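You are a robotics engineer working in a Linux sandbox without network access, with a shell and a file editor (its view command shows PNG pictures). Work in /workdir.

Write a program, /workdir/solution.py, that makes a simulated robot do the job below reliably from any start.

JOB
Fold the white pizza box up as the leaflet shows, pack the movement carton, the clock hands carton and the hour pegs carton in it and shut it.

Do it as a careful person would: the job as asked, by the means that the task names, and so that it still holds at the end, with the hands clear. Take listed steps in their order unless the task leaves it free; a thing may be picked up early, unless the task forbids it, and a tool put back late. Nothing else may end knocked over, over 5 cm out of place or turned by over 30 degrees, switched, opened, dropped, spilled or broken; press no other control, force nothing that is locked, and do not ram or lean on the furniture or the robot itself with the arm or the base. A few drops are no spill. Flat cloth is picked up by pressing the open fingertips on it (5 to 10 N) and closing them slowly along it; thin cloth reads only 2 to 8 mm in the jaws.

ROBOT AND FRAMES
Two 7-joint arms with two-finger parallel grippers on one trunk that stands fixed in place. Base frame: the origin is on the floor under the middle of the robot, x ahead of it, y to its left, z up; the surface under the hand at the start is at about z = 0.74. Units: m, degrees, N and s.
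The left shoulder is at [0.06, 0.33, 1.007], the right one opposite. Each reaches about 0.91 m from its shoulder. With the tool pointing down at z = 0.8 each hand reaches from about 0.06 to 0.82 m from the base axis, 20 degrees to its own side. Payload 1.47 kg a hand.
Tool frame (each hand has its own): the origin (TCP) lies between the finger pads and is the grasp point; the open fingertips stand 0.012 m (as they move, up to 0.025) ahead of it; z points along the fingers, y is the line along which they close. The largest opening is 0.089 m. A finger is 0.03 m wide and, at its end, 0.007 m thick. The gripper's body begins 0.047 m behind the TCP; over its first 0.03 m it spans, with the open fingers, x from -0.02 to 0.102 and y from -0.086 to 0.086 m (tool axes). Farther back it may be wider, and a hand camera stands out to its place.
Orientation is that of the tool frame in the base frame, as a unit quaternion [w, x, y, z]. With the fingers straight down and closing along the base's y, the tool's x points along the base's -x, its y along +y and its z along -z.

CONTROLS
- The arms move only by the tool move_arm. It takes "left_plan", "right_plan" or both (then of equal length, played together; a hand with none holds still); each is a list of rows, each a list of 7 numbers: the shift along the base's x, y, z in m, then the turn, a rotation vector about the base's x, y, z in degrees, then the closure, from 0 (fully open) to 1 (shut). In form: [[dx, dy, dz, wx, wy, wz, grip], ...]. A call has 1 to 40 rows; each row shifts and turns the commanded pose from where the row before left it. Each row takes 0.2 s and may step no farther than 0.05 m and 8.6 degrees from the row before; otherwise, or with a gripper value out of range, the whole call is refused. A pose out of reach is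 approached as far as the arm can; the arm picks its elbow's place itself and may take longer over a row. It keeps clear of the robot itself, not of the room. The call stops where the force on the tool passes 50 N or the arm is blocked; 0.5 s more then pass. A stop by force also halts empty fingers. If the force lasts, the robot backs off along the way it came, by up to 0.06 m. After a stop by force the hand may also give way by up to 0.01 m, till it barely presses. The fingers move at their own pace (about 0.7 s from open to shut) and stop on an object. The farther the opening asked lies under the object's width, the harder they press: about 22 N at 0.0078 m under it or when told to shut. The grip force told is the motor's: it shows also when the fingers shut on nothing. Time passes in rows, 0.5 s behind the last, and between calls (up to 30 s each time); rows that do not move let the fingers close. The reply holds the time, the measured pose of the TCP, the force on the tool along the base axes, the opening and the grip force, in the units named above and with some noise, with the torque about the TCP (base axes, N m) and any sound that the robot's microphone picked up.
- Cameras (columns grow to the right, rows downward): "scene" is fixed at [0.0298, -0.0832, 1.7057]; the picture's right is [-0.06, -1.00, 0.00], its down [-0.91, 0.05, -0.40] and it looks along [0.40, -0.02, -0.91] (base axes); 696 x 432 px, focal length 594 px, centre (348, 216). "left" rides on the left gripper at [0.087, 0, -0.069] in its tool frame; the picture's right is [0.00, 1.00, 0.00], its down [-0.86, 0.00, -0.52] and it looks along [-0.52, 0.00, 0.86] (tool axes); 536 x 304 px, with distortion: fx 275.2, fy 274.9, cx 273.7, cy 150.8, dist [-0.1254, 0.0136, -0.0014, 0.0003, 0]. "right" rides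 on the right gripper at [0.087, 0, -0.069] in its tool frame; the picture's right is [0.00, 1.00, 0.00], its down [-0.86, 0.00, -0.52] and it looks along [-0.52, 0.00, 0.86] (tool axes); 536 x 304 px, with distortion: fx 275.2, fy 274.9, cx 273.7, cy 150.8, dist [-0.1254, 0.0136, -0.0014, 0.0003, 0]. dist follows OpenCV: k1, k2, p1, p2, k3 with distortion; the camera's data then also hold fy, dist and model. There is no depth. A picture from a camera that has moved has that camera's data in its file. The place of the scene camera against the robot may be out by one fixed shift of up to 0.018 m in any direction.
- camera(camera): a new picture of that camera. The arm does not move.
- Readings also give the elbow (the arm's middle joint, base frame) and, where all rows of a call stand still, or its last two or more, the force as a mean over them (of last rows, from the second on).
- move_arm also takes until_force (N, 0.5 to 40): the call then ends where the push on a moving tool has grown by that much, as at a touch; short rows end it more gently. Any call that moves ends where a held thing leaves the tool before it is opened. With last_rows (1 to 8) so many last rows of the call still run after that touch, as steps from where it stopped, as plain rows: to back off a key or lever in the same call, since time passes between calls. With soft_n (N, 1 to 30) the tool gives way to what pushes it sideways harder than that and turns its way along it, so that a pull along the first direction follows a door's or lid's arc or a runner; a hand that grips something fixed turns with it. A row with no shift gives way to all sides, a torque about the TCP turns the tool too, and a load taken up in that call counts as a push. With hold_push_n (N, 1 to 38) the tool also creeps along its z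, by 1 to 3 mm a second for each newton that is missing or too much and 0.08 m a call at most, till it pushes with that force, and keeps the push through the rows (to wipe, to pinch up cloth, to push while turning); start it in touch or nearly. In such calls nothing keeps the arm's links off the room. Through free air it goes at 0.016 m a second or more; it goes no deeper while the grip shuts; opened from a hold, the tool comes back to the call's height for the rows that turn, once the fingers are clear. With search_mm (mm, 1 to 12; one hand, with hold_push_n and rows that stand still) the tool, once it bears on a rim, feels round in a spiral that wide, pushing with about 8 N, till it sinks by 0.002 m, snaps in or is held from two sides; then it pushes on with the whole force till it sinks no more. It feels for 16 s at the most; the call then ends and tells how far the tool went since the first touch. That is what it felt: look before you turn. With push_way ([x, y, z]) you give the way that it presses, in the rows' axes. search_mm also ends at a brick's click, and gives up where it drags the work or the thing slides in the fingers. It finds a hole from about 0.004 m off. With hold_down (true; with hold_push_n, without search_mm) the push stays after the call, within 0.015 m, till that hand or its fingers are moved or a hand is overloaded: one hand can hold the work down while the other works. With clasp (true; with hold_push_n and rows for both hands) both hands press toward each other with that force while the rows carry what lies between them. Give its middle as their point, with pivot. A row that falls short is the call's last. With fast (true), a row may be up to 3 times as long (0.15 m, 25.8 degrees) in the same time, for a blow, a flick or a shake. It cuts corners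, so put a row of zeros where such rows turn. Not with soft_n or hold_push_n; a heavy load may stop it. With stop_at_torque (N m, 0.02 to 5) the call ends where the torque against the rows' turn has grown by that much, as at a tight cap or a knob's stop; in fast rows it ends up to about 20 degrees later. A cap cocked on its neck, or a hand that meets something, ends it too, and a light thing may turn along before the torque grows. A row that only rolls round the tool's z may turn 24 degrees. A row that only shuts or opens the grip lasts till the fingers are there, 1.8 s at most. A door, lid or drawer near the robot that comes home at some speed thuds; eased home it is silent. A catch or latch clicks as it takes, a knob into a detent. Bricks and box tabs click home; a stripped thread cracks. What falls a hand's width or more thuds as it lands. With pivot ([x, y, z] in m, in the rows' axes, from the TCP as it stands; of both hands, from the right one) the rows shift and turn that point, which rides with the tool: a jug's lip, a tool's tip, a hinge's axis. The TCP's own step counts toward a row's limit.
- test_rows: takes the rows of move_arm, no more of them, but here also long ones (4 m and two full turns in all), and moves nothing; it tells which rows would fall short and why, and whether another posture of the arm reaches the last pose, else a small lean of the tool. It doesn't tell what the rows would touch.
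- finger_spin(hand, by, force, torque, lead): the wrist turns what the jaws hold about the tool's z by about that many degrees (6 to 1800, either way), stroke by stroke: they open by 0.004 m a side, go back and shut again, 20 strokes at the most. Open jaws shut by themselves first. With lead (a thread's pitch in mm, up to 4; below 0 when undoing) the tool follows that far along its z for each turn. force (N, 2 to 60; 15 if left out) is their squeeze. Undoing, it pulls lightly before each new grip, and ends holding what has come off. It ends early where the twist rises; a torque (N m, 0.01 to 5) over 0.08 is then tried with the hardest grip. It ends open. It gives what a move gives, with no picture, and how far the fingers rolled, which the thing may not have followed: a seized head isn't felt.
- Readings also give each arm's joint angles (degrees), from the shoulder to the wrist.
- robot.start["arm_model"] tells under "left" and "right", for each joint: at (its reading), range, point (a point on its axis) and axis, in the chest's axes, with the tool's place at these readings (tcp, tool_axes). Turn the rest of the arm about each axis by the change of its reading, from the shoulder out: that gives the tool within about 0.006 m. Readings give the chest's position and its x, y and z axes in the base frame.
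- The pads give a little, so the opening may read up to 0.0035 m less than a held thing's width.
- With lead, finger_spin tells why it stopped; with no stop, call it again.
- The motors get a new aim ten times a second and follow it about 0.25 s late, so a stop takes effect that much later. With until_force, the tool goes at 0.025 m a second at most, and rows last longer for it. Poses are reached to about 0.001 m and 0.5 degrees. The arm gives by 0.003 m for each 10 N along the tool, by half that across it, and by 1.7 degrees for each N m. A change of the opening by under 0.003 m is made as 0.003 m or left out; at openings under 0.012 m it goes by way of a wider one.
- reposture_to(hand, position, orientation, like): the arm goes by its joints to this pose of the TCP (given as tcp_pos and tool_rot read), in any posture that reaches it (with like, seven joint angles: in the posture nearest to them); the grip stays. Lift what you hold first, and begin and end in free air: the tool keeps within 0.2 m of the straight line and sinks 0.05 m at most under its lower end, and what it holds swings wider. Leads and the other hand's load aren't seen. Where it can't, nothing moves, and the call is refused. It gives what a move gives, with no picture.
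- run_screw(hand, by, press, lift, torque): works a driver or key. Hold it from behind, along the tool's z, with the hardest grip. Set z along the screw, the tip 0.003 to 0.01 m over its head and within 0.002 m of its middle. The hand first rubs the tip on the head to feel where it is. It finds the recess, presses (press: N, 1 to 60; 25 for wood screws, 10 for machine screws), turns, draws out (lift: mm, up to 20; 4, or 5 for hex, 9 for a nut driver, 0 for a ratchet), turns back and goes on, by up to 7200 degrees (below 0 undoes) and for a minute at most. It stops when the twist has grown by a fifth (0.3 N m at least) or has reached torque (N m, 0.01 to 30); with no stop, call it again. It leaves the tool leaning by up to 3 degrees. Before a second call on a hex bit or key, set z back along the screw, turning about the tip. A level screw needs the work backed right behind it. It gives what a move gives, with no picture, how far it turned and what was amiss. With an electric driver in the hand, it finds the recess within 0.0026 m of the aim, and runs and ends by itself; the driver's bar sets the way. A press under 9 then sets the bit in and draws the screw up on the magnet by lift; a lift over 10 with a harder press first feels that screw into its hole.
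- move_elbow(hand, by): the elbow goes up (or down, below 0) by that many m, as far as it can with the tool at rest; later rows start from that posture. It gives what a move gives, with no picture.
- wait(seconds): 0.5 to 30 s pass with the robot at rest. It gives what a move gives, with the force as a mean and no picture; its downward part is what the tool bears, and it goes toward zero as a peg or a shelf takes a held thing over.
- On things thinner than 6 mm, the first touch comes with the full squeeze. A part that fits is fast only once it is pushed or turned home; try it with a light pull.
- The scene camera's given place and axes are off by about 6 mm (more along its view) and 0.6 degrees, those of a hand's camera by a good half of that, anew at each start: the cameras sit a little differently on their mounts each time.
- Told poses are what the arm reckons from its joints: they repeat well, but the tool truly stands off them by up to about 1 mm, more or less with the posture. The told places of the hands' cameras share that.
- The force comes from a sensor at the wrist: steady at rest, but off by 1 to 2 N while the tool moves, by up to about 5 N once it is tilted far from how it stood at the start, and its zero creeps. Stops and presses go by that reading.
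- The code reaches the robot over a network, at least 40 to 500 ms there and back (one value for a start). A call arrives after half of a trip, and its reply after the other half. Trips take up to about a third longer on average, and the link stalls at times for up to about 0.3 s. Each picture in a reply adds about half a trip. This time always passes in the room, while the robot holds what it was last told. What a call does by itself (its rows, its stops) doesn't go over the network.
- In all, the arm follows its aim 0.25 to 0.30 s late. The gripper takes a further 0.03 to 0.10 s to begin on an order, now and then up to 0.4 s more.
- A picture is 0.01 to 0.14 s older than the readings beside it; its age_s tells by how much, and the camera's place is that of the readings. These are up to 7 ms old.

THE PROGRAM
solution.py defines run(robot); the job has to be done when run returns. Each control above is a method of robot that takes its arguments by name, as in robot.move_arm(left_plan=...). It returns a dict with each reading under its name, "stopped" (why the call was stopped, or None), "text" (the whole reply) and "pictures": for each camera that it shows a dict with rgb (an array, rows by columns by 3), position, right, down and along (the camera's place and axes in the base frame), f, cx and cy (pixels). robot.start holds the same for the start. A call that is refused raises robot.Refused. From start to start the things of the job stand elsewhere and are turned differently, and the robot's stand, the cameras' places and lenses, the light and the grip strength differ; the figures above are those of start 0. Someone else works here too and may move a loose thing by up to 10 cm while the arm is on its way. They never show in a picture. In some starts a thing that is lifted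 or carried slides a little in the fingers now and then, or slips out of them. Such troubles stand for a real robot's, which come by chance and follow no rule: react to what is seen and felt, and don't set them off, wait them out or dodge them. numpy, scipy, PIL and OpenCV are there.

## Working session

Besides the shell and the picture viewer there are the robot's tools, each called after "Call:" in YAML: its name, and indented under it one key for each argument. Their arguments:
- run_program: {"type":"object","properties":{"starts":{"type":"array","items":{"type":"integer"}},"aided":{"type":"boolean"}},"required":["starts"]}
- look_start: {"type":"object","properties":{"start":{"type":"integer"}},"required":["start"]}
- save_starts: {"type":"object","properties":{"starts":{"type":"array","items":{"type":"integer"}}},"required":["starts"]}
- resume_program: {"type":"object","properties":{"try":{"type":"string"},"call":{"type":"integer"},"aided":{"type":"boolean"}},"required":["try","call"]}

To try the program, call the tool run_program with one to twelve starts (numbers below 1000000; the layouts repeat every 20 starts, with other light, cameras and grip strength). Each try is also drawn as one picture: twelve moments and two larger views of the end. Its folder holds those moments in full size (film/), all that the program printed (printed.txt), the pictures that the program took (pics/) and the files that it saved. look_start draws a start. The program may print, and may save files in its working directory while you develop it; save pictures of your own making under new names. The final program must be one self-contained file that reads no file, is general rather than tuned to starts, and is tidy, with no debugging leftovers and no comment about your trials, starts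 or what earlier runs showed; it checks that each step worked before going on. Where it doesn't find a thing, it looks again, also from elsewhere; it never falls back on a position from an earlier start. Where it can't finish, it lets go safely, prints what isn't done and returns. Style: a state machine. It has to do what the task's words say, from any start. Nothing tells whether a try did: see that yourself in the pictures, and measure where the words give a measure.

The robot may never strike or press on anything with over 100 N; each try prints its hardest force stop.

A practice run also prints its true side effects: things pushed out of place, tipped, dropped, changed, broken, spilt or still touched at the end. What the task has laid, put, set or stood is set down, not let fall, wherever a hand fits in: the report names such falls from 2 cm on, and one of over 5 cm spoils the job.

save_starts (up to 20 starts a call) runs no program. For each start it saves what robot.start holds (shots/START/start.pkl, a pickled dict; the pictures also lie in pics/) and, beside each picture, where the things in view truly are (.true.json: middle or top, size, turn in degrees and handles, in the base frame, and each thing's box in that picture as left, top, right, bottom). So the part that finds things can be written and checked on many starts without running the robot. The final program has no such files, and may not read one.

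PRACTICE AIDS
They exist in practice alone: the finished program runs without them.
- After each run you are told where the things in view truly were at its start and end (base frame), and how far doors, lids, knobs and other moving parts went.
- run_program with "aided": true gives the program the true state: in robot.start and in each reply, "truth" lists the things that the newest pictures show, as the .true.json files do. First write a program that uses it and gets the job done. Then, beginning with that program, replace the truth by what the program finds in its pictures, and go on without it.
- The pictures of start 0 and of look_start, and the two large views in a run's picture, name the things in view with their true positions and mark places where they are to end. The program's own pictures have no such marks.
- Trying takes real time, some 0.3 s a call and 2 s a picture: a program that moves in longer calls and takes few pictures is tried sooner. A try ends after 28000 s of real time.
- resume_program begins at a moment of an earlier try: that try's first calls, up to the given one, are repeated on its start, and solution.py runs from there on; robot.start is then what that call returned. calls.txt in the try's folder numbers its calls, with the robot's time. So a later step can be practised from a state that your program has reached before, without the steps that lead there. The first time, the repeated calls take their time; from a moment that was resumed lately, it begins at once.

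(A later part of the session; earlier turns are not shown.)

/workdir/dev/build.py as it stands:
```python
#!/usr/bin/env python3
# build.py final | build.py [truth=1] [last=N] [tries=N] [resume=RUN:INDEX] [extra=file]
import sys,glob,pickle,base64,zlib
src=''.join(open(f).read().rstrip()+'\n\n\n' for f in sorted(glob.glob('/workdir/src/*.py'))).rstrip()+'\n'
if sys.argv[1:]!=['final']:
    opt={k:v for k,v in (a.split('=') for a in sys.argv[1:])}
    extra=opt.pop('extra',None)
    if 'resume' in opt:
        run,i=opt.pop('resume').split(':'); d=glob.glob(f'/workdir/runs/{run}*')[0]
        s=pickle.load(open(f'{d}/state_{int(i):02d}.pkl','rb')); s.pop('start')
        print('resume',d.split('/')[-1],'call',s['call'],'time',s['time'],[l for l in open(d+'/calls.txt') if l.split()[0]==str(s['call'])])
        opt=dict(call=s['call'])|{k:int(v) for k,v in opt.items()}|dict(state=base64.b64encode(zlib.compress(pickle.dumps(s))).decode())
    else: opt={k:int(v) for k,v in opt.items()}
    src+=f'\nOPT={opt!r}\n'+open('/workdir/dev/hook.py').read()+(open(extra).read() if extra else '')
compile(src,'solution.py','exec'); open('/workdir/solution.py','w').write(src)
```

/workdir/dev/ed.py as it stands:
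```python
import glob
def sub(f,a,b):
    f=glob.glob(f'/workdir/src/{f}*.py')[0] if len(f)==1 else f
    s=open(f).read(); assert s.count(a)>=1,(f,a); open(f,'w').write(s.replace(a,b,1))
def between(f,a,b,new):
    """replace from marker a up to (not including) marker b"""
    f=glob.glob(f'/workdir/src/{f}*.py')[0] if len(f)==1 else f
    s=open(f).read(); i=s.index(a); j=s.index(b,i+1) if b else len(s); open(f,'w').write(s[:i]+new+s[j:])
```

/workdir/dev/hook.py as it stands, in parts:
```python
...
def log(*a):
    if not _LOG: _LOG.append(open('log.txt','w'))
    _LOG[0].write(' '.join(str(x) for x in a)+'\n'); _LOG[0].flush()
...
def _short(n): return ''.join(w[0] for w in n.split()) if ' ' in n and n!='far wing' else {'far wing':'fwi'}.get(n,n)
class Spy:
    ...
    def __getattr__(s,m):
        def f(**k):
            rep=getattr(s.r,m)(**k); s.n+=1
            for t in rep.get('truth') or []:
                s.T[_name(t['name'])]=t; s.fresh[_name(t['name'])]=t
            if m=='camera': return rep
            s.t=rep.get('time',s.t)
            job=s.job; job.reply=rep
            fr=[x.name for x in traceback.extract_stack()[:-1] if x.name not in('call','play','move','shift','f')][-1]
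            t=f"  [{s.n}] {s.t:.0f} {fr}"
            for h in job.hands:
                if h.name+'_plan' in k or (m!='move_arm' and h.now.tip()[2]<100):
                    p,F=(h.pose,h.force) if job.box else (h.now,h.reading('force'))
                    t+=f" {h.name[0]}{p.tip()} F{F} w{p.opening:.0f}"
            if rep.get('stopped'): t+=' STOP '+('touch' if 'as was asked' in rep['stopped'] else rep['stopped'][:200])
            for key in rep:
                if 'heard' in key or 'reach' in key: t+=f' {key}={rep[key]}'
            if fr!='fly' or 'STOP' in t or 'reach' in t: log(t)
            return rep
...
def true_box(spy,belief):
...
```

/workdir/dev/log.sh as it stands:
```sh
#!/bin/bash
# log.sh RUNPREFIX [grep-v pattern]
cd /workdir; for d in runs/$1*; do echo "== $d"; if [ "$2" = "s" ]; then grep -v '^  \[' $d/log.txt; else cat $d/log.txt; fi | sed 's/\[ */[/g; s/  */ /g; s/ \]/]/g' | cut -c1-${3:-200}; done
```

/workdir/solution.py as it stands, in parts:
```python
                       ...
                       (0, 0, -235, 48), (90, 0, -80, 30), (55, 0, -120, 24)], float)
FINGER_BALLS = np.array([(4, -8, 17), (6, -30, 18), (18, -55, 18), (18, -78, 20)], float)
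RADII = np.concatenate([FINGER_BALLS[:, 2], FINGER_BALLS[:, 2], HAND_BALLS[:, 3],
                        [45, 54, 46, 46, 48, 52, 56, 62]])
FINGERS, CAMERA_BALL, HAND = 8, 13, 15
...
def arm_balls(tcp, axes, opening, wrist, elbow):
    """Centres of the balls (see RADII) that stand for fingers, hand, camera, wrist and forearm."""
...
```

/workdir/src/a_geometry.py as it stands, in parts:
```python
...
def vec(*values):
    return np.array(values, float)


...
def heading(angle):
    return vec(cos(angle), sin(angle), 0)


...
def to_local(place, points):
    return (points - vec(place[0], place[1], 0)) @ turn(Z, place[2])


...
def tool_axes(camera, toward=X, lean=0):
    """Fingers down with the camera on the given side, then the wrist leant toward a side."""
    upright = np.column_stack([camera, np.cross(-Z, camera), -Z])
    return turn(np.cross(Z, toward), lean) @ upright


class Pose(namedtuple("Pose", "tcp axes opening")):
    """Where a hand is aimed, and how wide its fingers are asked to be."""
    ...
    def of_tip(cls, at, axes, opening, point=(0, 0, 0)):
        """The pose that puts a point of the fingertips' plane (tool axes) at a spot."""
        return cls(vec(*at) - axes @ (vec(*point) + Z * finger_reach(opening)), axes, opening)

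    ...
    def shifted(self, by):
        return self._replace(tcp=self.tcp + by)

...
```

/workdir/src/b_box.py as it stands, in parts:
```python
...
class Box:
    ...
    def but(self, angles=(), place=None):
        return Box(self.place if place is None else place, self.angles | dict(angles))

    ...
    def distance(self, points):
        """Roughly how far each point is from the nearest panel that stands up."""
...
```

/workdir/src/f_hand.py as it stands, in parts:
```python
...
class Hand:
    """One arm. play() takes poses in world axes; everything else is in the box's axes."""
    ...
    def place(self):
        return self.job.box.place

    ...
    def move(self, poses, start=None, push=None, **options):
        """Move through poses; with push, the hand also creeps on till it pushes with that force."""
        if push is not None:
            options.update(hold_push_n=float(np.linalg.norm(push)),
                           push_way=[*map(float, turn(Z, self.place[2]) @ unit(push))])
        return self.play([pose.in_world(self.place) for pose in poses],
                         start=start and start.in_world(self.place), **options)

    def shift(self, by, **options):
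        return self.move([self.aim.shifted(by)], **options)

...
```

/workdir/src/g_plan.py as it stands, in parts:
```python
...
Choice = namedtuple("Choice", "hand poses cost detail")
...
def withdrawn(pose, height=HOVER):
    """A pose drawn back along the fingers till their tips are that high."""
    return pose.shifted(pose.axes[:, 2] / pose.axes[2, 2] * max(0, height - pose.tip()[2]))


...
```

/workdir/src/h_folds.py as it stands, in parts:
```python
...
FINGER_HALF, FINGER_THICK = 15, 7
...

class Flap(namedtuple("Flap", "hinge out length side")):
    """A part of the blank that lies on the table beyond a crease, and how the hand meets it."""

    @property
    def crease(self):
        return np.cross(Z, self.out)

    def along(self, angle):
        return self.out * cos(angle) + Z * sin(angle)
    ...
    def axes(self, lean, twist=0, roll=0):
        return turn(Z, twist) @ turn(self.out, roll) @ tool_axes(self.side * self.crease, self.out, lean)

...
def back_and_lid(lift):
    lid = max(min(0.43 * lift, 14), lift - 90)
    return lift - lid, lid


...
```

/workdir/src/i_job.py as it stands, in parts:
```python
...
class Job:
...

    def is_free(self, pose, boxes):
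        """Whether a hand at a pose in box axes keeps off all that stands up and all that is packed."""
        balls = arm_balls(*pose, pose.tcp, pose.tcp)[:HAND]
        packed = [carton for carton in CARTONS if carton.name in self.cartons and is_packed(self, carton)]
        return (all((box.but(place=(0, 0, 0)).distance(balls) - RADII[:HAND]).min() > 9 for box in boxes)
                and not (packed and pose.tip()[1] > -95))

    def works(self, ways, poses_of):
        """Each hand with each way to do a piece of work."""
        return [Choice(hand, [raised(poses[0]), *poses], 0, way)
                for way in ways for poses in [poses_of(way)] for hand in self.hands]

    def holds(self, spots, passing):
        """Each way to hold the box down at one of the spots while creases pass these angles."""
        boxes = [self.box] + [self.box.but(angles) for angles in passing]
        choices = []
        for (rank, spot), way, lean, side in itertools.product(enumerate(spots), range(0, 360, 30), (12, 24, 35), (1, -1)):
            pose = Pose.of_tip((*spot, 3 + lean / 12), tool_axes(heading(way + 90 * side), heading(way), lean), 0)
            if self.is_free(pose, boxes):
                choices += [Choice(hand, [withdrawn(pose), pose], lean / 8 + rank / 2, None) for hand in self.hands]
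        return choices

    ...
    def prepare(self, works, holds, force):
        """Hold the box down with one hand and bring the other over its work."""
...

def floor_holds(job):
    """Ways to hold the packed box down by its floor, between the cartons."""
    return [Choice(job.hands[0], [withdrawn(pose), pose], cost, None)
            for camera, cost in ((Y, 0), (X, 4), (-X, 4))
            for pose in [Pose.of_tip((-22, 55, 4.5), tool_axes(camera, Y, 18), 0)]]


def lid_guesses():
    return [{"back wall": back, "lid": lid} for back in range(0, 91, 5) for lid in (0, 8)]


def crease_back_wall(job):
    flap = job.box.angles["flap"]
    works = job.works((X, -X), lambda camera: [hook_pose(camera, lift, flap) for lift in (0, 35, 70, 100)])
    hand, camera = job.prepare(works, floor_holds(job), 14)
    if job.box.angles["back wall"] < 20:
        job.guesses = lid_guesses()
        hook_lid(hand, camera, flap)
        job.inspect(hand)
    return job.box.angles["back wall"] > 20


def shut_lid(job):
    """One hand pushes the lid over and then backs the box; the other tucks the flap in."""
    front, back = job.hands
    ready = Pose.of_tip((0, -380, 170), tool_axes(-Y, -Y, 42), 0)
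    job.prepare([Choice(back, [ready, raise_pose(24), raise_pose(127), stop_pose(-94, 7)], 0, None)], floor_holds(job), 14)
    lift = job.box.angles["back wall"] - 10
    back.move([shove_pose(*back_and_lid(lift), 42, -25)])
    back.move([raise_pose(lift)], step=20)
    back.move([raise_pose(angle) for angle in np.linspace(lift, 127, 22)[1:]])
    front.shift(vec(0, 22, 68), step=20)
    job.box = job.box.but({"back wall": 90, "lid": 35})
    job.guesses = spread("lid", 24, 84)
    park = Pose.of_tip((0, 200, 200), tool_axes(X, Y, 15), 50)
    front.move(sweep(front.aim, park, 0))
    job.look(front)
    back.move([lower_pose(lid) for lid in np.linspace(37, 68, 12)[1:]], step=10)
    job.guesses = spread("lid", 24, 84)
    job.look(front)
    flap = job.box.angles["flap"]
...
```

```bash
cd /workdir; dev/log.sh 074 s 200
```

```text
== runs/074_start7
STATE 7 fold and lock the front wall try 1 call 194 t 441 03:43:22
 PLAN margin 22 box [449.7 -139.2 8.1] work left cam0 lean12@-90 [0. 91. 18.] hold right cam-0 lean35@-90 [0. -55. 6.] 0.1s
 LOOK 197 seen 0.98 moved [-0.7 0.9 -0.] err -0.7 0.9 -0.04 
 LOOK 202 seen 0.99 moved [0.2 0.4 0.1] err -1.2 0.5 0.16 
 LOOK 222 seen 0.86 lead 37 moved [-0.6 0.6 -0.] err -1.3 0.1 0.03 fw 89/90 wt 90/77 iw 90/102
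 LOOK 233 seen 0.86 lead 37 moved [-0.3 -0.2 0.] err -1.6 -0.1 0.05 fw 90/89 wt 90/92 iw 90/87
STATE 8 raise the near wing try 1 call 234 t 520 03:45:28
 PLAN margin 24 box [448.3 -137.5 8.2] work right cam-90 lean0@-180 [-73. -247. 18.] hold left cam180 lean24@90 [35. -180. 5.] 0.1s
 LOOK 238 seen 0.89 moved [-0.2 -0.2 0.1] err -1.8 -0.2 0.15 
 LOOK 243 seen 0.86 moved [0.6 -0.1 0.1] err -2.3 1.5 0.26 
 LOOK 255 seen 0.97 lead 21 moved [0. -0.1 0.1] err -2.4 1.6 -0.06 nw 55/53
 LOOK 267 seen 0.91 lead 19 moved [0.1 -0.7 0.1] err -2.3 1.1 0.10 nw 95/92
STATE 9 raise the far wing try 1 call 268 t 589 03:47:00
 PLAN margin 24 box [448.8 -138.5 8.6] work right cam90 lean0@-180 [73. -247. 18.] hold left cam-150 lean35@120 [-35. -215. 6.] 0.1s
 LOOK 272 seen 0.86 moved [-0.2 2. -0.1] err -1.5 0.5 0.30 
 LOOK 277 seen 0.96 moved [0.6 -0.3 0.1] err -1.9 2.0 0.36 
 LOOK 289 seen 0.99 lead 21 moved [0.3 -0.6 -0.1] err -1.6 1.9 0.31 fwi 52/52
 LOOK 302 seen 0.87 lead 26 moved [0.7 0.4 -0.] err -0.9 2.3 0.29 fwi 92/90
STATE 10 raise the lid's flap try 1 call 303 t 659 03:48:20
 PLAN margin 24 box [450.2 -137.1 8.5] work right cam0 lean0@-180 [0. -294. 19.] hold left cam180 lean24@90 [0. -175. 5.] 0.0s
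 LOOK 307 seen 0.96 moved [-0.2 0.6 -0.2] err -0.7 0.9 0.17 
 LOOK 312 seen 0.97 moved [0.6 -1.6 -0.1] err -0.2 1.6 0.02 
 LOOK 324 seen 0.92 lead 23 moved [-0. 0.3 -0.] err -0.4 1.6 0.01 flap 56/56
STATE 11 pack the clock hands carton try 1 call 325 t 702 03:49:14
 PLAN margin 24 box [450.7 -137.8 8.1] work left cam-90 lean0@-180 [-57. -4. 5.] hold - 0.0s
 LOOK 328 seen 0.91 moved [-0.3 0.3 -0.1] err -0.2 0.6 0.12 
 CARTON 330 clock hands carton [442.2 191.9 71.9] floor 12.0 misfit 0.36 true [444. 192. 20.] 72.0 0
 CARTON 332 clock hands carton [442.3 191.9 71.9] floor 11.8 misfit 0.35 true [444. 192. 20.] 72.0 0
 LOOK 339 seen 0.95 moved [-0.5 -0.1 0.1] err -0.0 0.9 -0.07 
 CARTON 339 clock hands carton [393.1 -148. 98.1] floor 3.0 misfit 0.38 true [395. -149. 11.] 98.0 0
STATE 12 pack the hour pegs carton try 1 call 339 t 733 03:49:46
 PLAN margin 24 box [449.9 -137.5 8.] work left cam0 lean0@-180 [28. -38. 5.] hold - 0.0s
 LOOK 341 seen 0.60 moved [-0.2 -0.2 -0.1] err -0.2 0.6 -0.15 
 CARTON 343 hour pegs carton [371.4 215.4 72.] floor 12.0 misfit 0.49 true [372. 215. 21.] 72.0 0
 CARTON 345 hour pegs carton [371.4 215.3 72.] floor 11.8 misfit 0.50 true [372. 215. 21.] 72.0 0
 LOOK 352 seen 0.66 moved [0.1 -0.2 -0.] err -0.3 0.4 -0.14 
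 CARTON 352 hour pegs carton [481.4 -170.1 7.9] floor 3.0 misfit 0.58 true [483. -170. 12.] 8.0 0
STATE 13 pack the movement carton try 1 call 352 t 763 03:50:17
 PLAN margin 24 box [449.8 -138. 8.] work left cam180 lean0@-180 [30. 28. 5.] hold - 0.0s
 LOOK 354 seen 0.77 moved [-0. 0.5 0.1] err -0.2 0.9 0.02 
 CARTON 356 movement carton [523.1 165. 162.2] floor 12.0 misfit 0.57 true [524. 165. 23.] 72.0 0
 CARTON 358 movement carton [522.9 165.1 162.2] floor 11.6 misfit 0.57 true [524. 165. 23.] 72.0 0
 LOOK 365 seen 0.77 moved [-0. -0.1 0.] err -0.3 0.8 0.04 
 CARTON 365 movement carton [473.5 -104.1 8.3] floor 3.0 misfit 0.52 true [474. -105. 14.] -82.0 0
STATE 14 crease the back wall try 1 call 365 t 797 03:50:51
 PLAN margin 23 box [449.8 -137.5 8.1] work right cam0 lean5@-90 [0. -15. 232.] hold left cam0 lean18@90 [-22. 55. 4.] 0.0s
 LOOK 369 seen 0.89 moved [-0.2 0.9 0.] err -0.4 1.8 0.07 
PRINT crease the back wall: the left hand met something on its way down
FAILED crease the back wall
STATE 14 crease the back wall try 2 call 376 t 820 03:51:16
 PLAN margin 23 box [449.6 -136.6 8.1] work right cam0 lean5@-90 [0. -15. 232.] hold left cam0 lean18@90 [-22. 55. 4.] 0.0s
 LOOK 379 seen 0.86 moved [-1.2 3.1 -0.3] err -0.2 -0.2 -0.08 
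PRINT crease the back wall: the left hand met something on its way down
FAILED crease the back wall
PRINT Not done: crease the back wall, shut the lid, take the hands away
```

```bash
cd /workdir; dev/log.sh 074 x 200 | sed -n '/STATE 11/,/STATE 12/p;/STATE 14/,$p'; python3 dev/v2.py 074:365 074:369
```

```text
STATE 11 pack the clock hands carton try 1 call 325 t 702 03:49:14
 PLAN margin 24 box [450.7 -137.8 8.1] work left cam-90 lean0@-180 [-57. -4. 5.] hold - 0.0s
 LOOK 328 seen 0.91 moved [-0.3 0.3 -0.1] err -0.2 0.6 0.12 
 CARTON 330 clock hands carton [442.2 191.9 71.9] floor 12.0 misfit 0.36 true [444. 192. 20.] 72.0 0
 [331] 714 pack l[37.6 326.9 59.5] F[-0.2 -0.2 -0.2] w48
 [332] 717 pack l[37.9 326.4 11.8] F[-0.3 0.2 0.4] w48 STOP touch
 CARTON 332 clock hands carton [442.3 191.9 71.9] floor 11.8 misfit 0.35 true [444. 192. 20.] 72.0 0
 [333] 719 pack l[37.3 327. 14.] F[-0.3 0.1 0.3] w32
 [334] 725 pack l[-56.7 -2.9 69.4] F[-0.3 0. -0.5] w32
 [335] 728 pack l[-56.5 -3.4 20.] F[-0.3 0.3 -0.3] w32
 [336] 730 pack l[-56.3 -3.7 4.9] F[-0.3 -0.3 0.2] w32 STOP touch
 [337] 731 pack l[-56.2 -3.6 6.1] F[-0.1 0.1 0.] w44
 [338] 733 pack l[-57. -3.3 124.9] F[-0.4 0.4 -0.4] w44
 LOOK 339 seen 0.95 moved [-0.5 -0.1 0.1] err -0.0 0.9 -0.07 
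 CARTON 339 clock hands carton [393.1 -148. 98.1] floor 3.0 misfit 0.38 true [395. -149. 11.] 98.0 0
STATE 12 pack the hour pegs carton try 1 call 339 t 733 03:49:46
STATE 14 crease the back wall try 1 call 365 t 797 03:50:51
 PLAN margin 23 box [449.8 -137.5 8.1] work right cam0 lean5@-90 [0. -15. 232.] hold left cam0 lean18@90 [-22. 55. 4.] 0.0s
 LOOK 369 seen 0.89 moved [-0.2 0.9 0.] err -0.4 1.8 0.07 
 [370] 809 come_down_on l[-22.6 74.1 64.4] F[-0.5 0.3 -0.3] w0
 [371] 812 lower_to l[-21.1 59.5 18.4] F[-0.6 0.3 0.1] w0
 [372] 813 touch_down l[-21.8 58.5 15.5] F[-0.2 0. 0.3] w0 STOP touch
 [373] 815 touch_down l[-21.8 58. 15.1] F[-0.4 0.2 0.3] w0 STOP touch
 [374] 816 touch_down l[-21.9 57.9 15.2] F[-0.4 -0.6 0.6] w0 STOP touch
 [375] 817 touch_down l[-21.4 58.1 14.7] F[-0.4 -0.5 0.9] w0 STOP touch
PRINT crease the back wall: the left hand met something on its way down
 [376] 820 retreat l[-21.6 58.4 124.7] F[-0.4 0.4 0.] w0
FAILED crease the back wall
STATE 14 crease the back wall try 2 call 376 t 820 03:51:16
 PLAN margin 23 box [449.6 -136.6 8.1] work right cam0 lean5@-90 [0. -15. 232.] hold left cam0 lean18@90 [-22. 55. 4.] 0.0s
 LOOK 379 seen 0.86 moved [-1.2 3.1 -0.3] err -0.2 -0.2 -0.08 
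 [380] 823 come_down_on l[-21.6 74.2 65.4] F[-0.3 0.2 0.3] w0
 [381] 826 lower_to l[-21.7 59.1 17.7] F[-0.3 0.3 -0.1] w0
 [382] 828 touch_down l[-21.6 58.3 15.5] F[-0.4 -0.4 0.5] w0 STOP touch
 [383] 829 touch_down l[-21.9 59. 15.6] F[-0.3 0.2 0.1] w0 STOP touch
 [384] 830 touch_down l[-21.6 58.2 15.1] F[-0.5 -0.3 1.2] w0 STOP touch
 [385] 832 touch_down l[-21.2 58.5 14.8] F[-0.6 -0. 1.2] w0 STOP touch
PRINT crease the back wall: the left hand met something on its way down
 [386] 834 retreat l[-21.7 58.9 125.1] F[-0.5 0.4 -0.2] w0
FAILED crease the back wall
PRINT Not done: crease the back wall, shut the lid, take the hands away
```

View /workdir/v/a.png

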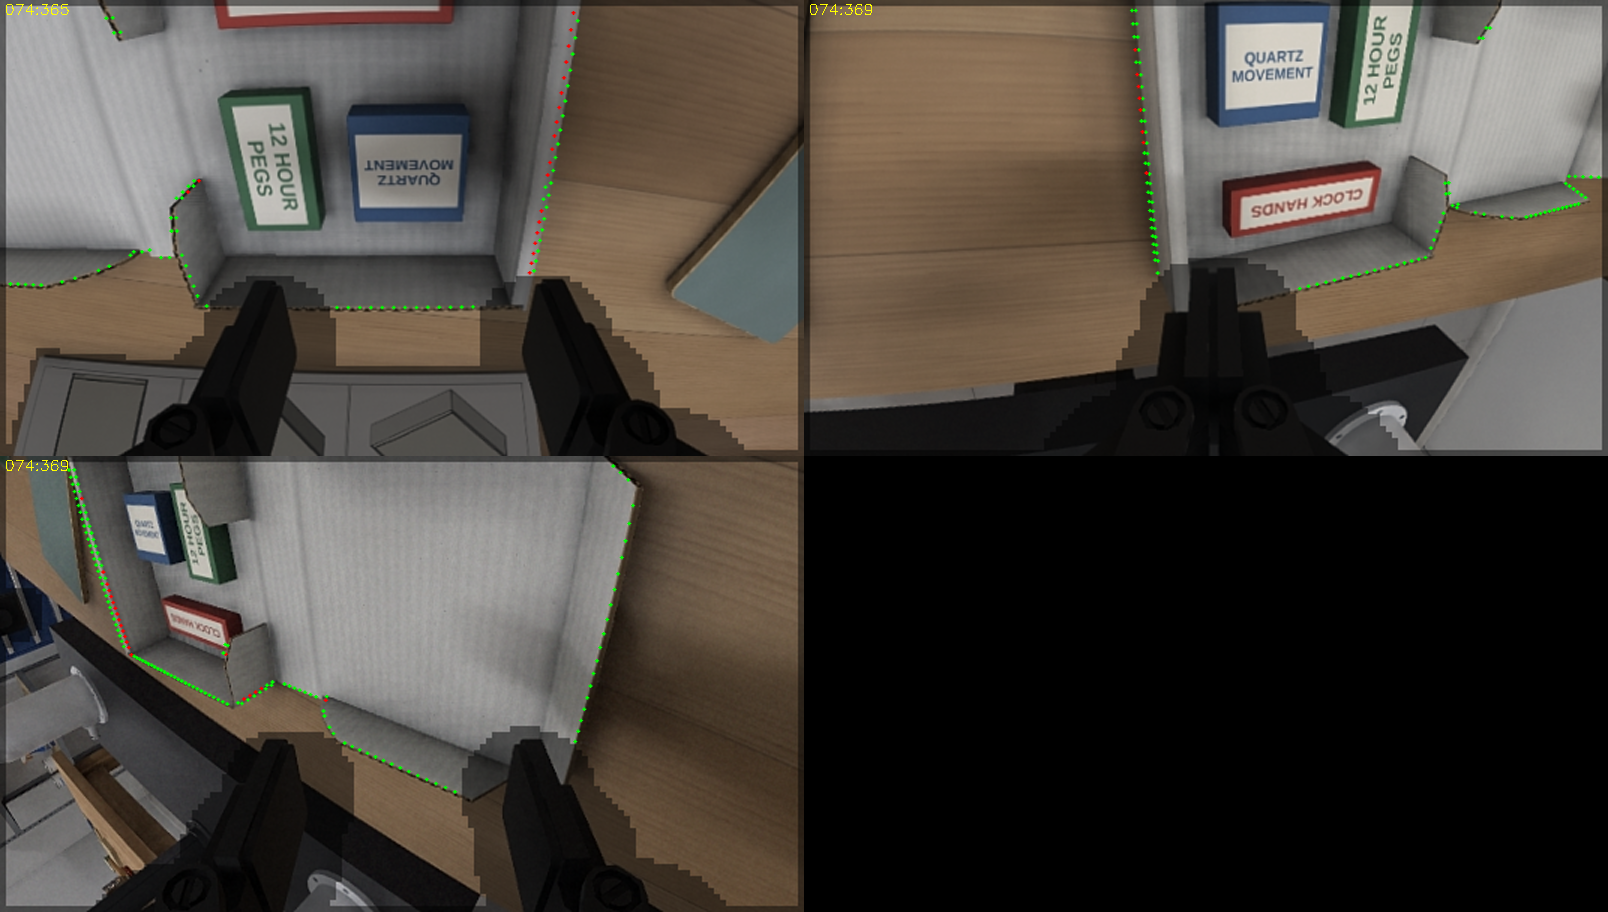

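```bash
cd /workdir/dev; python3 - <<'E'
from ed import *
sub('i','''            for camera, cost in ((Y, 0), (X, 4), (-X, 4))
            for pose in [Pose.of_tip((-22, 55, 4.5), tool_axes(camera, Y, 18), 0)]]''','''            for camera, y, cost in ((Y, 47, 0), (X, 38, 8), (-X, 38, 8))
            for pose in [Pose.of_tip((-20, y, 4.5), tool_axes(camera, Y, 18), 0)]]''')
E
cat > x_lid.py <<'E'

LID=['back wall','lid','flap','near wing','far wing']
_mv=Hand.move
def _mv2(self,*a,**k):
    r=_mv(self,*a,**k)
    fr=[x.name for x in traceback.extract_stack()]
    if 'shut_lid' in fr and 'prepare' not in fr:
        spy=self.job.robot; spy.fresh={}
        for c in ('scene','left','right'): spy.camera(camera=c)
        tb=true_box(spy,self.job.box)
        log('   TRUE',*(f"{_short(n)} {spy.fresh[n]['now']:.0f}" if n in spy.fresh else f'{_short(n)} ?' for n in LID), tb and (to_local(self.job.box.place,vec(*tb.place[:2],0))[:2],round(tb.place[2]-self.job.box.place[2],1)))
    return r
Hand.move=_mv2
E
cd ..; python3 dev/build.py resume=074_start7:14 extra=dev/x_lid.py tries=1
```

```text
resume 074_start7 call 365 time 797.4 ['365 797.6 s camera\n']
```

Call:
resume_program:
  try: "074_start7"
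  call: 365
  aided: true

```text
start 7: the program ran to its end; ended at 820 s after 11 calls; force stops 0; side effects: none; picture: runs/075_start7/film.png
truly, at the start (base frame, m): white pizza box middle [0.448, -0.137, 0.741], turned -171.0 degrees; movement carton middle [0.524, 0.165, 0.763], turned 72.0 degrees; white pizza box inside top [0.448, -0.139, 0.743], turned -171.0 degrees; clock hands carton middle [0.444, 0.192, 0.76], turned 72.0 degrees; hour pegs carton middle [0.372, 0.215, 0.761], turned 72.0 degrees; order goods board middle [0.448, 0.19, 0.746], turned 72.0 degrees; white pizza box right side middle [0.328, -0.155, 0.741], turned to 0.0 degrees (shut 90.0, open 0.0); white pizza box back wall middle [0.466, -0.252, 0.741], turned to -0.0 degrees (shut 90.0, open 0.0); white pizza box front wall middle [0.431, -0.022, 0.741], turned to -0.0 degrees (shut 90.0, open 0.0); white pizza box left side middle [0.568, -0.119, 0.741], turned to 0.0 degrees (shut 90.0, open 0.0); white pizza box wall top middle [0.426, 0.005, 0.741], turned to -0.0 degrees (shut 90.0, open 0.0); white pizza box right back ear middle [0.346, -0.27, 0.741], turned to 0.0 degrees (shut 90.0, open 0.0); white pizza box inner wall middle [0.422, 0.033, 0.741], turned to -0.0 degrees (shut 90.0, open 0.0); white pizza box right front ear middle [0.311, -0.039, 0.741], turned to -0.0 degrees (shut 90.0, open 0.0); white pizza box left back ear middle [0.585, -0.233, 0.741], turned to 0.0 degrees (shut 90.0, open 0.0); white pizza box left front ear middle [0.55, -0.003, 0.741], turned to -0.0 degrees (shut 90.0, open 0.0)
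truly, at the end (base frame, m): white pizza box middle [0.45, -0.139, 0.741], turned -172.0 degrees; movement carton middle [0.475, -0.105, 0.754], turned -82.0 degrees; white pizza box inside top [0.451, -0.141, 0.743], turned -172.0 degrees; clock hands carton middle [0.395, -0.15, 0.751], turned 98.0 degrees; hour pegs carton middle [0.484, -0.175, 0.752], turned 9.0 degrees; white pizza box wall top middle [0.438, -0.051, 0.79], turned to 91.8 degrees (shut 90.0, open 0.0); white pizza box lid flap middle [0.496, -0.461, 0.758], turned to 56.3 degrees (shut 90.0, open 0.0); white pizza box inner wall middle [0.438, -0.055, 0.766], turned to 87.3 degrees (shut 90.0, open 0.0); white pizza box front wall middle [0.437, -0.048, 0.766], turned to 89.4 degrees (shut 90.0, open 0.0); white pizza box right front ear middle [0.371, -0.061, 0.766], turned to 89.6 degrees (shut 90.0, open 0.0); white pizza box right side middle [0.355, -0.153, 0.766], turned to 89.5 degrees (shut 90.0, open 0.0); white pizza box left front ear middle [0.505, -0.042, 0.766], turned to 89.6 degrees (shut 90.0, open 0.0); white pizza box lid middle [0.482, -0.364, 0.741], turned to 0.0 degrees (shut 90.0, open 0.0); white pizza box left lid wing middle [0.574, -0.354, 0.761], turned to 89.8 degrees (shut 90.0, open 0.0); white pizza box right lid wing middle [0.392, -0.38, 0.761], turned to 92.1 degrees (shut 90.0, open 0.0); white pizza box left side middle [0.546, -0.125, 0.766], turned to 89.8 degrees (shut 90.0, open 0.0)
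truly, parts that move: white pizza box right side turns from 90 (shut) to 0 (open) degrees: 0 at the start, 0 to 91.3 on the way, 89.5 at the end; white pizza box back wall turns from 90 (shut) to 0 (open) degrees: -0 at the start, -0.1 to -0 on the way, 0 at the end; white pizza box front wall turns from 90 (shut) to 0 (open) degrees: -0 at the start, -0 to 90.6 on the way, 89.4 at the end; white pizza box left side turns from 90 (shut) to 0 (open) degrees: 0 at the start, 0 to 90 on the way, 89.8 at the end; white pizza box wall top turns from 90 (shut) to 0 (open) degrees: -0 at the start, -0 to 97 on the way, 91.8 at the end; white pizza box right back ear turns from 90 (shut) to 0 (open) degrees: 0 at the start, 0 to 87.5 on the way, 87.4 at the end; white pizza box inner wall turns from 90 (shut) to 0 (open) degrees: -0 at the start, -0 to 110 on the way, 87.3 at the end; white pizza box right front ear turns from 90 (shut) to 0 (open) degrees: -0 at the start, -0 to 102.8 on the way, 89.6 at the end
crease the back wall: the left hand met something on its way down
Not done: crease the back wall, shut the lid, take the hands away
```

```bash
cd /workdir; dev/log.sh 075 x 170
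```

```text
== runs/075_start7
STATE 14 crease the back wall try 1 call 365 t 0 04:00:35
 PLAN margin 11 box [449.8 -137.5 8.1] work right cam0 lean5@-90 [0. -15. 232.] hold left cam0 lean18@90 [-20. 38. 4.] 0.0s
 LOOK 369 seen 0.91 moved [-0.1 -0.7 0.] err -0.4 0.2 0.05 
 [370] 809 _mv2 l[-19.6 58.3 65.1] F[-0.3 0. 0.] w0
 [371] 812 _mv2 l[-20.6 42.2 17.8] F[-0.3 0.5 -0.1] w0
 [372] 813 _mv2 l[-20.1 39.6 7.8] F[-0.2 0.1 0.1] w0 STOP touch
 [373] 815 _mv2 l[-20. 39.3 8.1] F[-0.2 0. 0.4] w0 STOP touch
 [374] 816 _mv2 l[-20.3 39.6 8.] F[-0.9 0.3 1.] w0 STOP touch
 [375] 817 _mv2 l[-19.7 39.9 8.] F[-0.9 0.2 1.2] w0 STOP touch
PRINT crease the back wall: the left hand met something on its way down
 [376] 820 retreat l[-20.6 40.1 125.2] F[-0.4 0.3 0.1] w0
FAILED crease the back wall
PRINT Not done: crease the back wall, shut the lid, take the hands away
```

```bash
cd /workdir/dev; python3 - <<'E'
from ed import *
between('i','def floor_holds','def lid_guesses','''def floor_holds(job):
    """Ways to hold the packed box down by its floor, between the cartons and clear of the rising lid."""
    return [Choice(job.hands[0], [withdrawn(pose), pose], 0, None) for camera in (X, Y, -X)
            for pose in [Pose.of_tip((-20, 6, 7 + 4 * camera[1]), tool_axes(camera, Y, 30), 0)]]


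''')
sub('i','''    front.shift(vec(0, 22, 68), step=20)
''','''    front.move([withdrawn(front.aim, 75)], step=20)
''')
E
cd ..; sed -i "s/'move','shift','f')/'move','shift','f','_mv2')/" dev/hook.py; python3 dev/build.py resume=074_start7:14 extra=dev/x_lid.py tries=1
```

```text
resume 074_start7 call 365 time 797.4 ['365 797.6 s camera\n']
```

Call:
resume_program:
  try: "074_start7"
  call: 365
  aided: true

```text
start 7: the program ran to its end; ended at 816 s after 8 calls; force stops 0; side effects: none; picture: runs/076_start7/film.png
truly, at the start (base frame, m): white pizza box middle [0.448, -0.137, 0.741], turned -171.0 degrees; movement carton middle [0.524, 0.165, 0.763], turned 72.0 degrees; white pizza box inside top [0.448, -0.139, 0.743], turned -171.0 degrees; clock hands carton middle [0.444, 0.192, 0.76], turned 72.0 degrees; hour pegs carton middle [0.372, 0.215, 0.761], turned 72.0 degrees; order goods board middle [0.448, 0.19, 0.746], turned 72.0 degrees; white pizza box right side middle [0.328, -0.155, 0.741], turned to 0.0 degrees (shut 90.0, open 0.0); white pizza box back wall middle [0.466, -0.252, 0.741], turned to -0.0 degrees (shut 90.0, open 0.0); white pizza box front wall middle [0.431, -0.022, 0.741], turned to -0.0 degrees (shut 90.0, open 0.0); white pizza box left side middle [0.568, -0.119, 0.741], turned to 0.0 degrees (shut 90.0, open 0.0); white pizza box wall top middle [0.426, 0.005, 0.741], turned to -0.0 degrees (shut 90.0, open 0.0); white pizza box right back ear middle [0.346, -0.27, 0.741], turned to 0.0 degrees (shut 90.0, open 0.0); white pizza box inner wall middle [0.422, 0.033, 0.741], turned to -0.0 degrees (shut 90.0, open 0.0); white pizza box right front ear middle [0.311, -0.039, 0.741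], turned to -0.0 degrees (shut 90.0, open 0.0); white pizza box left back ear middle [0.585, -0.233, 0.741], turned to 0.0 degrees (shut 90.0, open 0.0); white pizza box left front ear middle [0.55, -0.003, 0.741], turned to -0.0 degrees (shut 90.0, open 0.0)
truly, at the end (base frame, m): white pizza box middle [0.451, -0.14, 0.741], turned -172.0 degrees; movement carton middle [0.475, -0.106, 0.754], turned -82.0 degrees; white pizza box inside top [0.451, -0.141, 0.743], turned -172.0 degrees; clock hands carton middle [0.396, -0.15, 0.751], turned 98.0 degrees; hour pegs carton middle [0.484, -0.175, 0.752], turned 8.0 degrees; white pizza box wall top middle [0.439, -0.052, 0.79], turned to 91.9 degrees (shut 90.0, open 0.0); white pizza box lid flap middle [0.497, -0.461, 0.758], turned to 56.3 degrees (shut 90.0, open 0.0); white pizza box inner wall middle [0.439, -0.056, 0.766], turned to 87.3 degrees (shut 90.0, open 0.0); white pizza box front wall middle [0.438, -0.049, 0.766], turned to 89.4 degrees (shut 90.0, open 0.0); white pizza box right side middle [0.355, -0.153, 0.766], turned to 89.5 degrees (shut 90.0, open 0.0); white pizza box left front ear middle [0.505, -0.043, 0.766], turned to 89.6 degrees (shut 90.0, open 0.0); white pizza box lid middle [0.483, -0.365, 0.741], turned to -0.0 degrees (shut 90.0, open 0.0); white pizza box left side middle [0.547, -0.126, 0.766], turned to 89.8 degrees (shut 90.0, open 0.0); white pizza box right lid wing middle [0.393, -0.381, 0.761], turned to 92.1 degrees (shut 90.0, open 0.0); white pizza box left lid wing middle [0.575, -0.355, 0.761], turned to 89.8 degrees (shut 90.0, open 0.0); white pizza box right back ear middle [0.395, -0.238, 0.766], turned to 87.4 degrees (shut 90.0, open 0.0)
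truly, parts that move: white pizza box right side turns from 90 (shut) to 0 (open) degrees: 0 at the start, 0 to 89.5 on the way, 89.5 at the end; white pizza box back wall turns from 90 (shut) to 0 (open) degrees: -0 at the start, -0 to -0 on the way, 0 at the end; white pizza box front wall turns from 90 (shut) to 0 (open) degrees: -0 at the start, -0 to 89.4 on the way, 89.4 at the end; white pizza box left side turns from 90 (shut) to 0 (open) degrees: 0 at the start, 0 to 89.8 on the way, 89.8 at the end; white pizza box wall top turns from 90 (shut) to 0 (open) degrees: -0 at the start, -0 to 92 on the way, 91.9 at the end; white pizza box right back ear turns from 90 (shut) to 0 (open) degrees: 0 at the start, 0 to 87.4 on the way, 87.4 at the end; white pizza box inner wall turns from 90 (shut) to 0 (open) degrees: -0 at the start, -0 to 87.3 on the way, 87.3 at the end; white pizza box right front ear turns from 90 (shut) to 0 (open) degrees: -0 at the start, -0 to 89.6 on the way, 89.6 at the end
crease the back wall: the left hand met something on its way down
Not done: crease the back wall, shut the lid, take the hands away
```

```bash
cd /workdir; dev/log.sh 076 x 170
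```

```text
== runs/076_start7
STATE 14 crease the back wall try 1 call 365 t 0 04:04:34
 PLAN margin 24 box [449.8 -137.5 8.1] work right cam0 lean5@-90 [0. -15. 232.] hold left cam0 lean30@90 [-20. 6. 7.] 0.0s
 LOOK 369 seen 0.87 moved [-0.3 0.8 0.] err -0.6 1.7 0.06 
 [370] 809 come_down_on l[-19.7 38.9 64.2] F[-0.3 0.3 0.1] w0
 [371] 812 lower_to l[-20.9 14.6 24.2] F[-1.4 1.8 3.] w0 STOP touch
 [372] 813 lower_to l[-20.6 15.1 23.9] F[-0.4 0.5 0.2] w0 STOP touch
PRINT crease the back wall: the left hand met something on its way down
 [373] 816 retreat l[-21.1 15.9 125.2] F[-0.3 0.5 0.2] w0
FAILED crease the back wall
PRINT Not done: crease the back wall, shut the lid, take the hands away
```

```bash
cd /workdir/dev; python3 - <<'E'
from ed import *
sub('c','(18, -55, 18), (18, -78, 20)]','(10, -52, 18), (28, -74, 20)]')
sub('h','''class Flap(namedtuple''','''def press_at(spot, axes):
    """The shut fingers over a spot, with their lowest edge at its height."""
    return Pose.of_tip(spot, axes, 0).shifted(Z * (abs(axes[2]) @ (FINGER_HALF, FINGER_THICK, 0)))


class Flap(namedtuple''')
between('i','    def is_free','    def works','''    def is_free(self, pose, passing):
        """Whether a hand at a pose in box axes keeps off all that stands up, also while creases
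        pass these angles."""
        balls = arm_balls(*pose, pose.tcp, pose.tcp)[:HAND]
        return all((self.box.but(angles, (0, 0, 0)).distance(balls) - RADII[:HAND]).min() > 8 for angles in [{}, *passing])

''')
sub('i','''        boxes = [self.box] + [self.box.but(angles) for angles in passing]
''','')
sub('i','''            pose = Pose.of_tip((*spot, 3 + lean / 12), tool_axes(heading(way + 90 * side), heading(way), lean), 0)
            if self.is_free(pose, boxes):''','''            pose = press_at((*spot, 3), tool_axes(heading(way + 90 * side), heading(way), lean))
            if self.is_free(pose, passing):''')
between('i','def floor_holds','def lid_guesses','''def floor_holds(job, lift):
    """Ways to hold the packed box down by its floor, between the cartons, while the lid rises."""
    poses = [press_at((-20, y, 3), tool_axes(heading(camera), Y, lean))
             for y in (0, 15, 30) for lean in (12, 18, 24, 30) for camera in range(30, 151, 15)]
    return [Choice(job.hands[0], [withdrawn(pose), pose], 0, None) for pose in poses
            if job.is_free(pose, [dict(zip(("back wall", "lid"), back_and_lid(lift)))])]


''')
sub('i','job.prepare(works, floor_holds(job), 14)','job.prepare(works, floor_holds(job, 100), 18)')
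sub('i','0, None)], floor_holds(job), 14)','0, None)], floor_holds(job, 127), 18)')
E
cd ..; export OMP_NUM_THREADS=1 OPENBLAS_NUM_THREADS=1; cat dev/plan.py | head -60; time (python3 dev/plan.py 0 1 2 3 4 5 6 7 8 9 > /tmp/p1 2>&1 & python3 dev/plan.py 10 11 12 13 14 15 16 17 18 19 > /tmp/p2 2>&1; wait); cat /tmp/p1 /tmp/p2 | cut -c1-260
```

```text
# offline planner test on layouts built from the saved truth
import sys,glob,pickle,json,time
for f in sorted(glob.glob('/workdir/src/*.py')): exec(open(f).read())
np.set_printoptions(precision=0,suppress=True,linewidth=200)
class Stop(Exception): pass
class R: pass
def describe(c):
    if c is None: return '-'
    p=c.poses[-1]; z=p.axes[:,2]
    return f"{c.hand.name[0]} cam{math.degrees(math.atan2(p.axes[1,0],p.axes[0,0])):.0f} lean{math.degrees(math.acos(min(1,-z[2]))):.0f}@{math.degrees(math.atan2(-z[1],-z[0])):.0f} {p.tip().round()[:2]}"
EDGES=json.load(open('/workdir/dev/edges.json'))
def layout(n):
    r=R(); r.start=pickle.load(open(f'/workdir/shots/{n}/start.pkl','rb')); job=Job(r); T={}
    for f in glob.glob(f'/workdir/shots/{n}/pics/*.true.json'):
        for t in json.load(open(f))['things']: T[t['name']]=t
    x,y,yaw=json.load(open('/workdir/dev/poses.json'))[str(n)]; job.box=Box((x*1000,y*1000,yaw))
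    a=job.around=Surroundings.__new__(Surroundings); L=T.get('box folding leaflet',dict(centre=[(EDGES[str(n)]+390+96)/1000,y-0.04,0],yaw=-95)); ly=L['yaw']+90
    a.leaflet=vec(*(vec(*L['centre'])*1000-96.5*heading(ly))[:2],ly); a.edge=EDGES[str(n)]
    outs=[to_world((*(vec(*t['centre'])*1000)[:2],t['yaw']),rectangle(-t['size'][0]*500-4,t['size'][0]*500+4,t['size'][1]*500+4)) for k,t in T.items() if 'size' in t and 'centre' in t and 'pizza' not in k and 'leaflet' not in k]
    a.free=CELL*(cv2.distanceTransform(1-stencil(outs,MAP_POINTS.shape[:2]),cv2.DIST_L2,5)-0.5)
    for c in CARTONS:
        if c.name in T: t=T[c.name]; job.cartons[c.name]=Sighting(vec(*(vec(*t['centre'])*1000)[:2],t['yaw']),12,0)
    return job
AFTER={1:{'near side':90},2:{'far side':90},3:{'near front ear':90},4:{'far front ear':90},5:{'near back ear':90},6:{'far back ear':90},7:strip_angles(89,92,87),8:{'near wing':95},9:{'far wing':95},10:{'flap':53},14:{'back wall':34}}
def arrange(self,works,holds,*a,**k):
    t=time.time(); p=self.planner.best(works,holds,*a,**k); self.last=p; self.moved=p.place is not self.box.place; self.dt=time.time()-t
    self.box=self.box.but(place=p.place); raise Stop
Job.arrange=arrange
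if __name__=='__main__':
  verbose='-v' in sys.argv
  for n in [int(a) for a in sys.argv[1:] if a!='-v'] or range(20):
    job=layout(n); job.tries=1; line=f'{n:2d} e{job.around.edge:.0f} {job.box.place}'; tt=0
    for i,s in enumerate(STATES[1:],1):
        try: s.step(job,*s.arguments)
        except Stop: pass
        except AttributeError: line+=' ?'; continue
        p=job.last; tt=max(tt,job.dt)
        line+=f" {p.place if job.moved else ''}{p.work.hand.name[0] if p.work else '-'}{p.margin:.0f}"
        if verbose: print(s.name,f'{p.margin:.0f}',p.place,describe(p.work),'|',describe(p.hold),f'{job.dt:.1f}s')
        job.box=job.box.but(AFTER.get(i,{}))
    print(line,f'{tt:.1f}s',flush=True)
Traceback (most recent call last):
  File "/workdir/dev/plan.py", line 24, in <module>
    AFTER={1:{'near side':90},2:{'far side':90},3:{'near front ear':90},4:{'far front ear':90},5:{'near back ear':90},6:{'far back ear':90},7:strip_angles(89,92,87),8:{'near wing':95},9:{'far wing':95},10:{'flap':53},14:{'back wall':34}}
                                                                                                                                              ^^^^^^^^^^^^
NameError: name 'strip_angles' is not defined
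Traceback (most recent call last):
  File "/workdir/dev/plan.py", line 24, in <module>
    AFTER={1:{'near side':90},2:{'far side':90},3:{'near front ear':90},4:{'far front ear':90},5:{'near back ear':90},6:{'far back ear':90},7:strip_angles(89,92,87),8:{'near wing':95},9:{'far wing':95},10:{'flap':53},14:{'back wall':34}}
                                                                                                                                              ^^^^^^^^^^^^
NameError: name 'strip_angles' is not defined
real	0m0.838s
user	0m1.090s
sys	0m0.184s
```

```bash
cd /workdir; sed -i "s/strip_angles(89,92,87)/strip_guesses()[1]/" dev/plan.py; grep -n strip_angles dev/*.py | cut -c1-150; export OMP_NUM_THREADS=1 OPENBLAS_NUM_THREADS=1; time (python3 dev/plan.py 0 1 2 3 4 5 6 7 8 9 > /tmp/p1 2>&1 & python3 dev/plan.py 10 11 12 13 14 15 16 17 18 19 > /tmp/p2 2>&1; wait); cat /tmp/p1 /tmp/p2 | sed 's/\. */ /g; s/\[ */[/g; s/ \]/]/g' | cut -c1-260
```

```text
dev/mock.py:41:for n,a in (('lift_flap',lambda j:{cur(j):55}),('overbend',lambda j:{cur(j):93}),('turn_ear_in',lambda j:{cur(j):90}),('crease_strip',l
 0 e194 [423 -136 6] r24 [364 -140 0]r24 l24 l21 [439 -140 0]r24 [409 -160 -8]r24 l18 [439 -180 0]r24 [439 -180 -8]r24 r24 l24 l22 l24 r24 r24 ? 2 4s
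 1 e234 [459 -158 -2] l24 [419 -160 0]r24 l24 l24 [449 -160 0]r24 r16 l18 r24 [449 -160 -8]r24 r24 l24 l24 l24 r24 r24 ? 1 0s
 2 e298 [492 -262 2] r24 r24 l24 [438 -280 16]l23 r24 r24 l13 [408 -220 16]r24 r24 r24 l24 l9 l24 r20 [438 -220 8]r18 ? 2 7s
 3 e202 [421 -148 -2] l24 [387 -160 0]r24 l24 l24 [432 -140 0]r19 [417 -140 -8]r24 l18 [447 -160 0]r24 r9 r24 l24 l24 l24 r24 r24 ? 2 4s
 4 e202 [416 -170 -7] l24 [387 -180 -8]r24 l24 l24 [462 -180 -8]r24 [447 -180 -16]r24 [447 -200 -16]l18 [447 -200 0]r24 [447 -200 -8]r24 r24 l24 [432 -180 -8]l24 l24 r24 r24 ? 5 7s
 5 e234 [430 -136 -27] l24 r13 l24 l9 r23 r24 l18 [494 -80 -24]l21 r24 r24 l24 l24 r24 r24 r20 ? 0 8s
 6 e346 [524 -78 6] l24 r24 l24 l24 r24 r23 l10 r24 r9 r24 l24 l24 l24 r24 r24 ? 0 1s
 7 e246 [448 -137 9] l24 r20 l24 l24 r24 r18 l18 r24 [431 -140 0]r24 r24 l24 l24 l24 r24 r24 ? 0 7s
 8 e278 [497 -107 -5] l24 [463 -100 -8]r24 l24 l24 r24 r24 l18 [463 -100 0]r24 r24 r24 l24 l24 l24 r24 r24 ? 0 9s
 9 e342 [546 -247 -28] l24 r24 l24 [467 -220 8]l19 r24 r24 l17 [482 -180 8]r18 r18 r24 l24 [452 -160 8]l24 l24 r24 r23 ? 4 4s
10 e210 [416 -118 -11] l24 l8 l24 l15 r15 r24 [410 -140 -16]l18 [470 -80 -24]l23 r24 r24 l24 l24 r24 r24 r18 ? 5 5s
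11 e186 [477 -269 -18] l23 [386 -260 -24]r24 l24 [371 -220 -16]l20 [446 -160 -16]r22 r9 l16 [446 -100 -24]l19 r24 r23 l24 l24 l24 r24 r22 ? 3 8s
12 e234 [428 -166 -1] l24 r24 l24 l24 [449 -160 0]r24 r16 l13 r24 [449 -160 -8]r24 r24 l24 l24 r24 r24 r24 ? 0 7s
13 e298 [504 -232 1] r24 r14 l23 [453 -220 8]l24 r24 r24 l18 [453 -200 8]r19 r19 r24 l24 [423 -180 8]l24 l24 r21 r21 ? 1 3s
14 e262 [498 -304 4] r24 [447 -300 8]r24 l24 [417 -300 16]l23 r24 r24 [417 -280 16]l18 [417 -220 16]r20 [417 -220 8]r22 r24 l24 [402 -200 8]l24 r24 r20 r15 ? 5 1s
15 e250 [448 -61 -19] l24 r13 l24 [420 -100 -16]l24 r24 r24 l12 [465 -100 0]r24 r24 r24 l24 l24 r24 r24 r24 ? 0 9s
16 e286 [485 -228 -17] l24 r22 l24 [426 -200 -8]l18 [456 -200 0]r24 r24 [456 -220 8]l18 [441 -200 8]r24 r24 r24 l24 [426 -180 8]l24 l24 r22 r22 ? 5 0s
17 e238 [472 -173 11] r24 [423 -180 8]r24 l24 l24 r10 r24 l18 r24 [423 -180 0]r24 r24 l24 l24 l24 r24 r24 ? 0 7s
18 e246 [429 -141 -3] l24 r13 l24 l24 r15 r24 l18 [446 -160 0]r24 [446 -160 -8]r24 r24 l24 l24 r24 r24 r24 ? 0 7s
19 e290 [515 -295 13] r24 [475 -300 8]r24 l24 [415 -300 16]l24 r24 r24 [415 -280 24]l18 [415 -220 24]r19 r9 r24 l24 [400 -200 16]l24 l24 r20 [415 -180 8]r20 ? 4 4s
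real	3m9.883s
user	6m2.803s
sys	0m2.577s
```

```bash
cd /workdir; python3 dev/build.py resume=074_start7:14 extra=dev/x_lid.py tries=1
```

```text
resume 074_start7 call 365 time 797.4 ['365 797.6 s camera\n']
```

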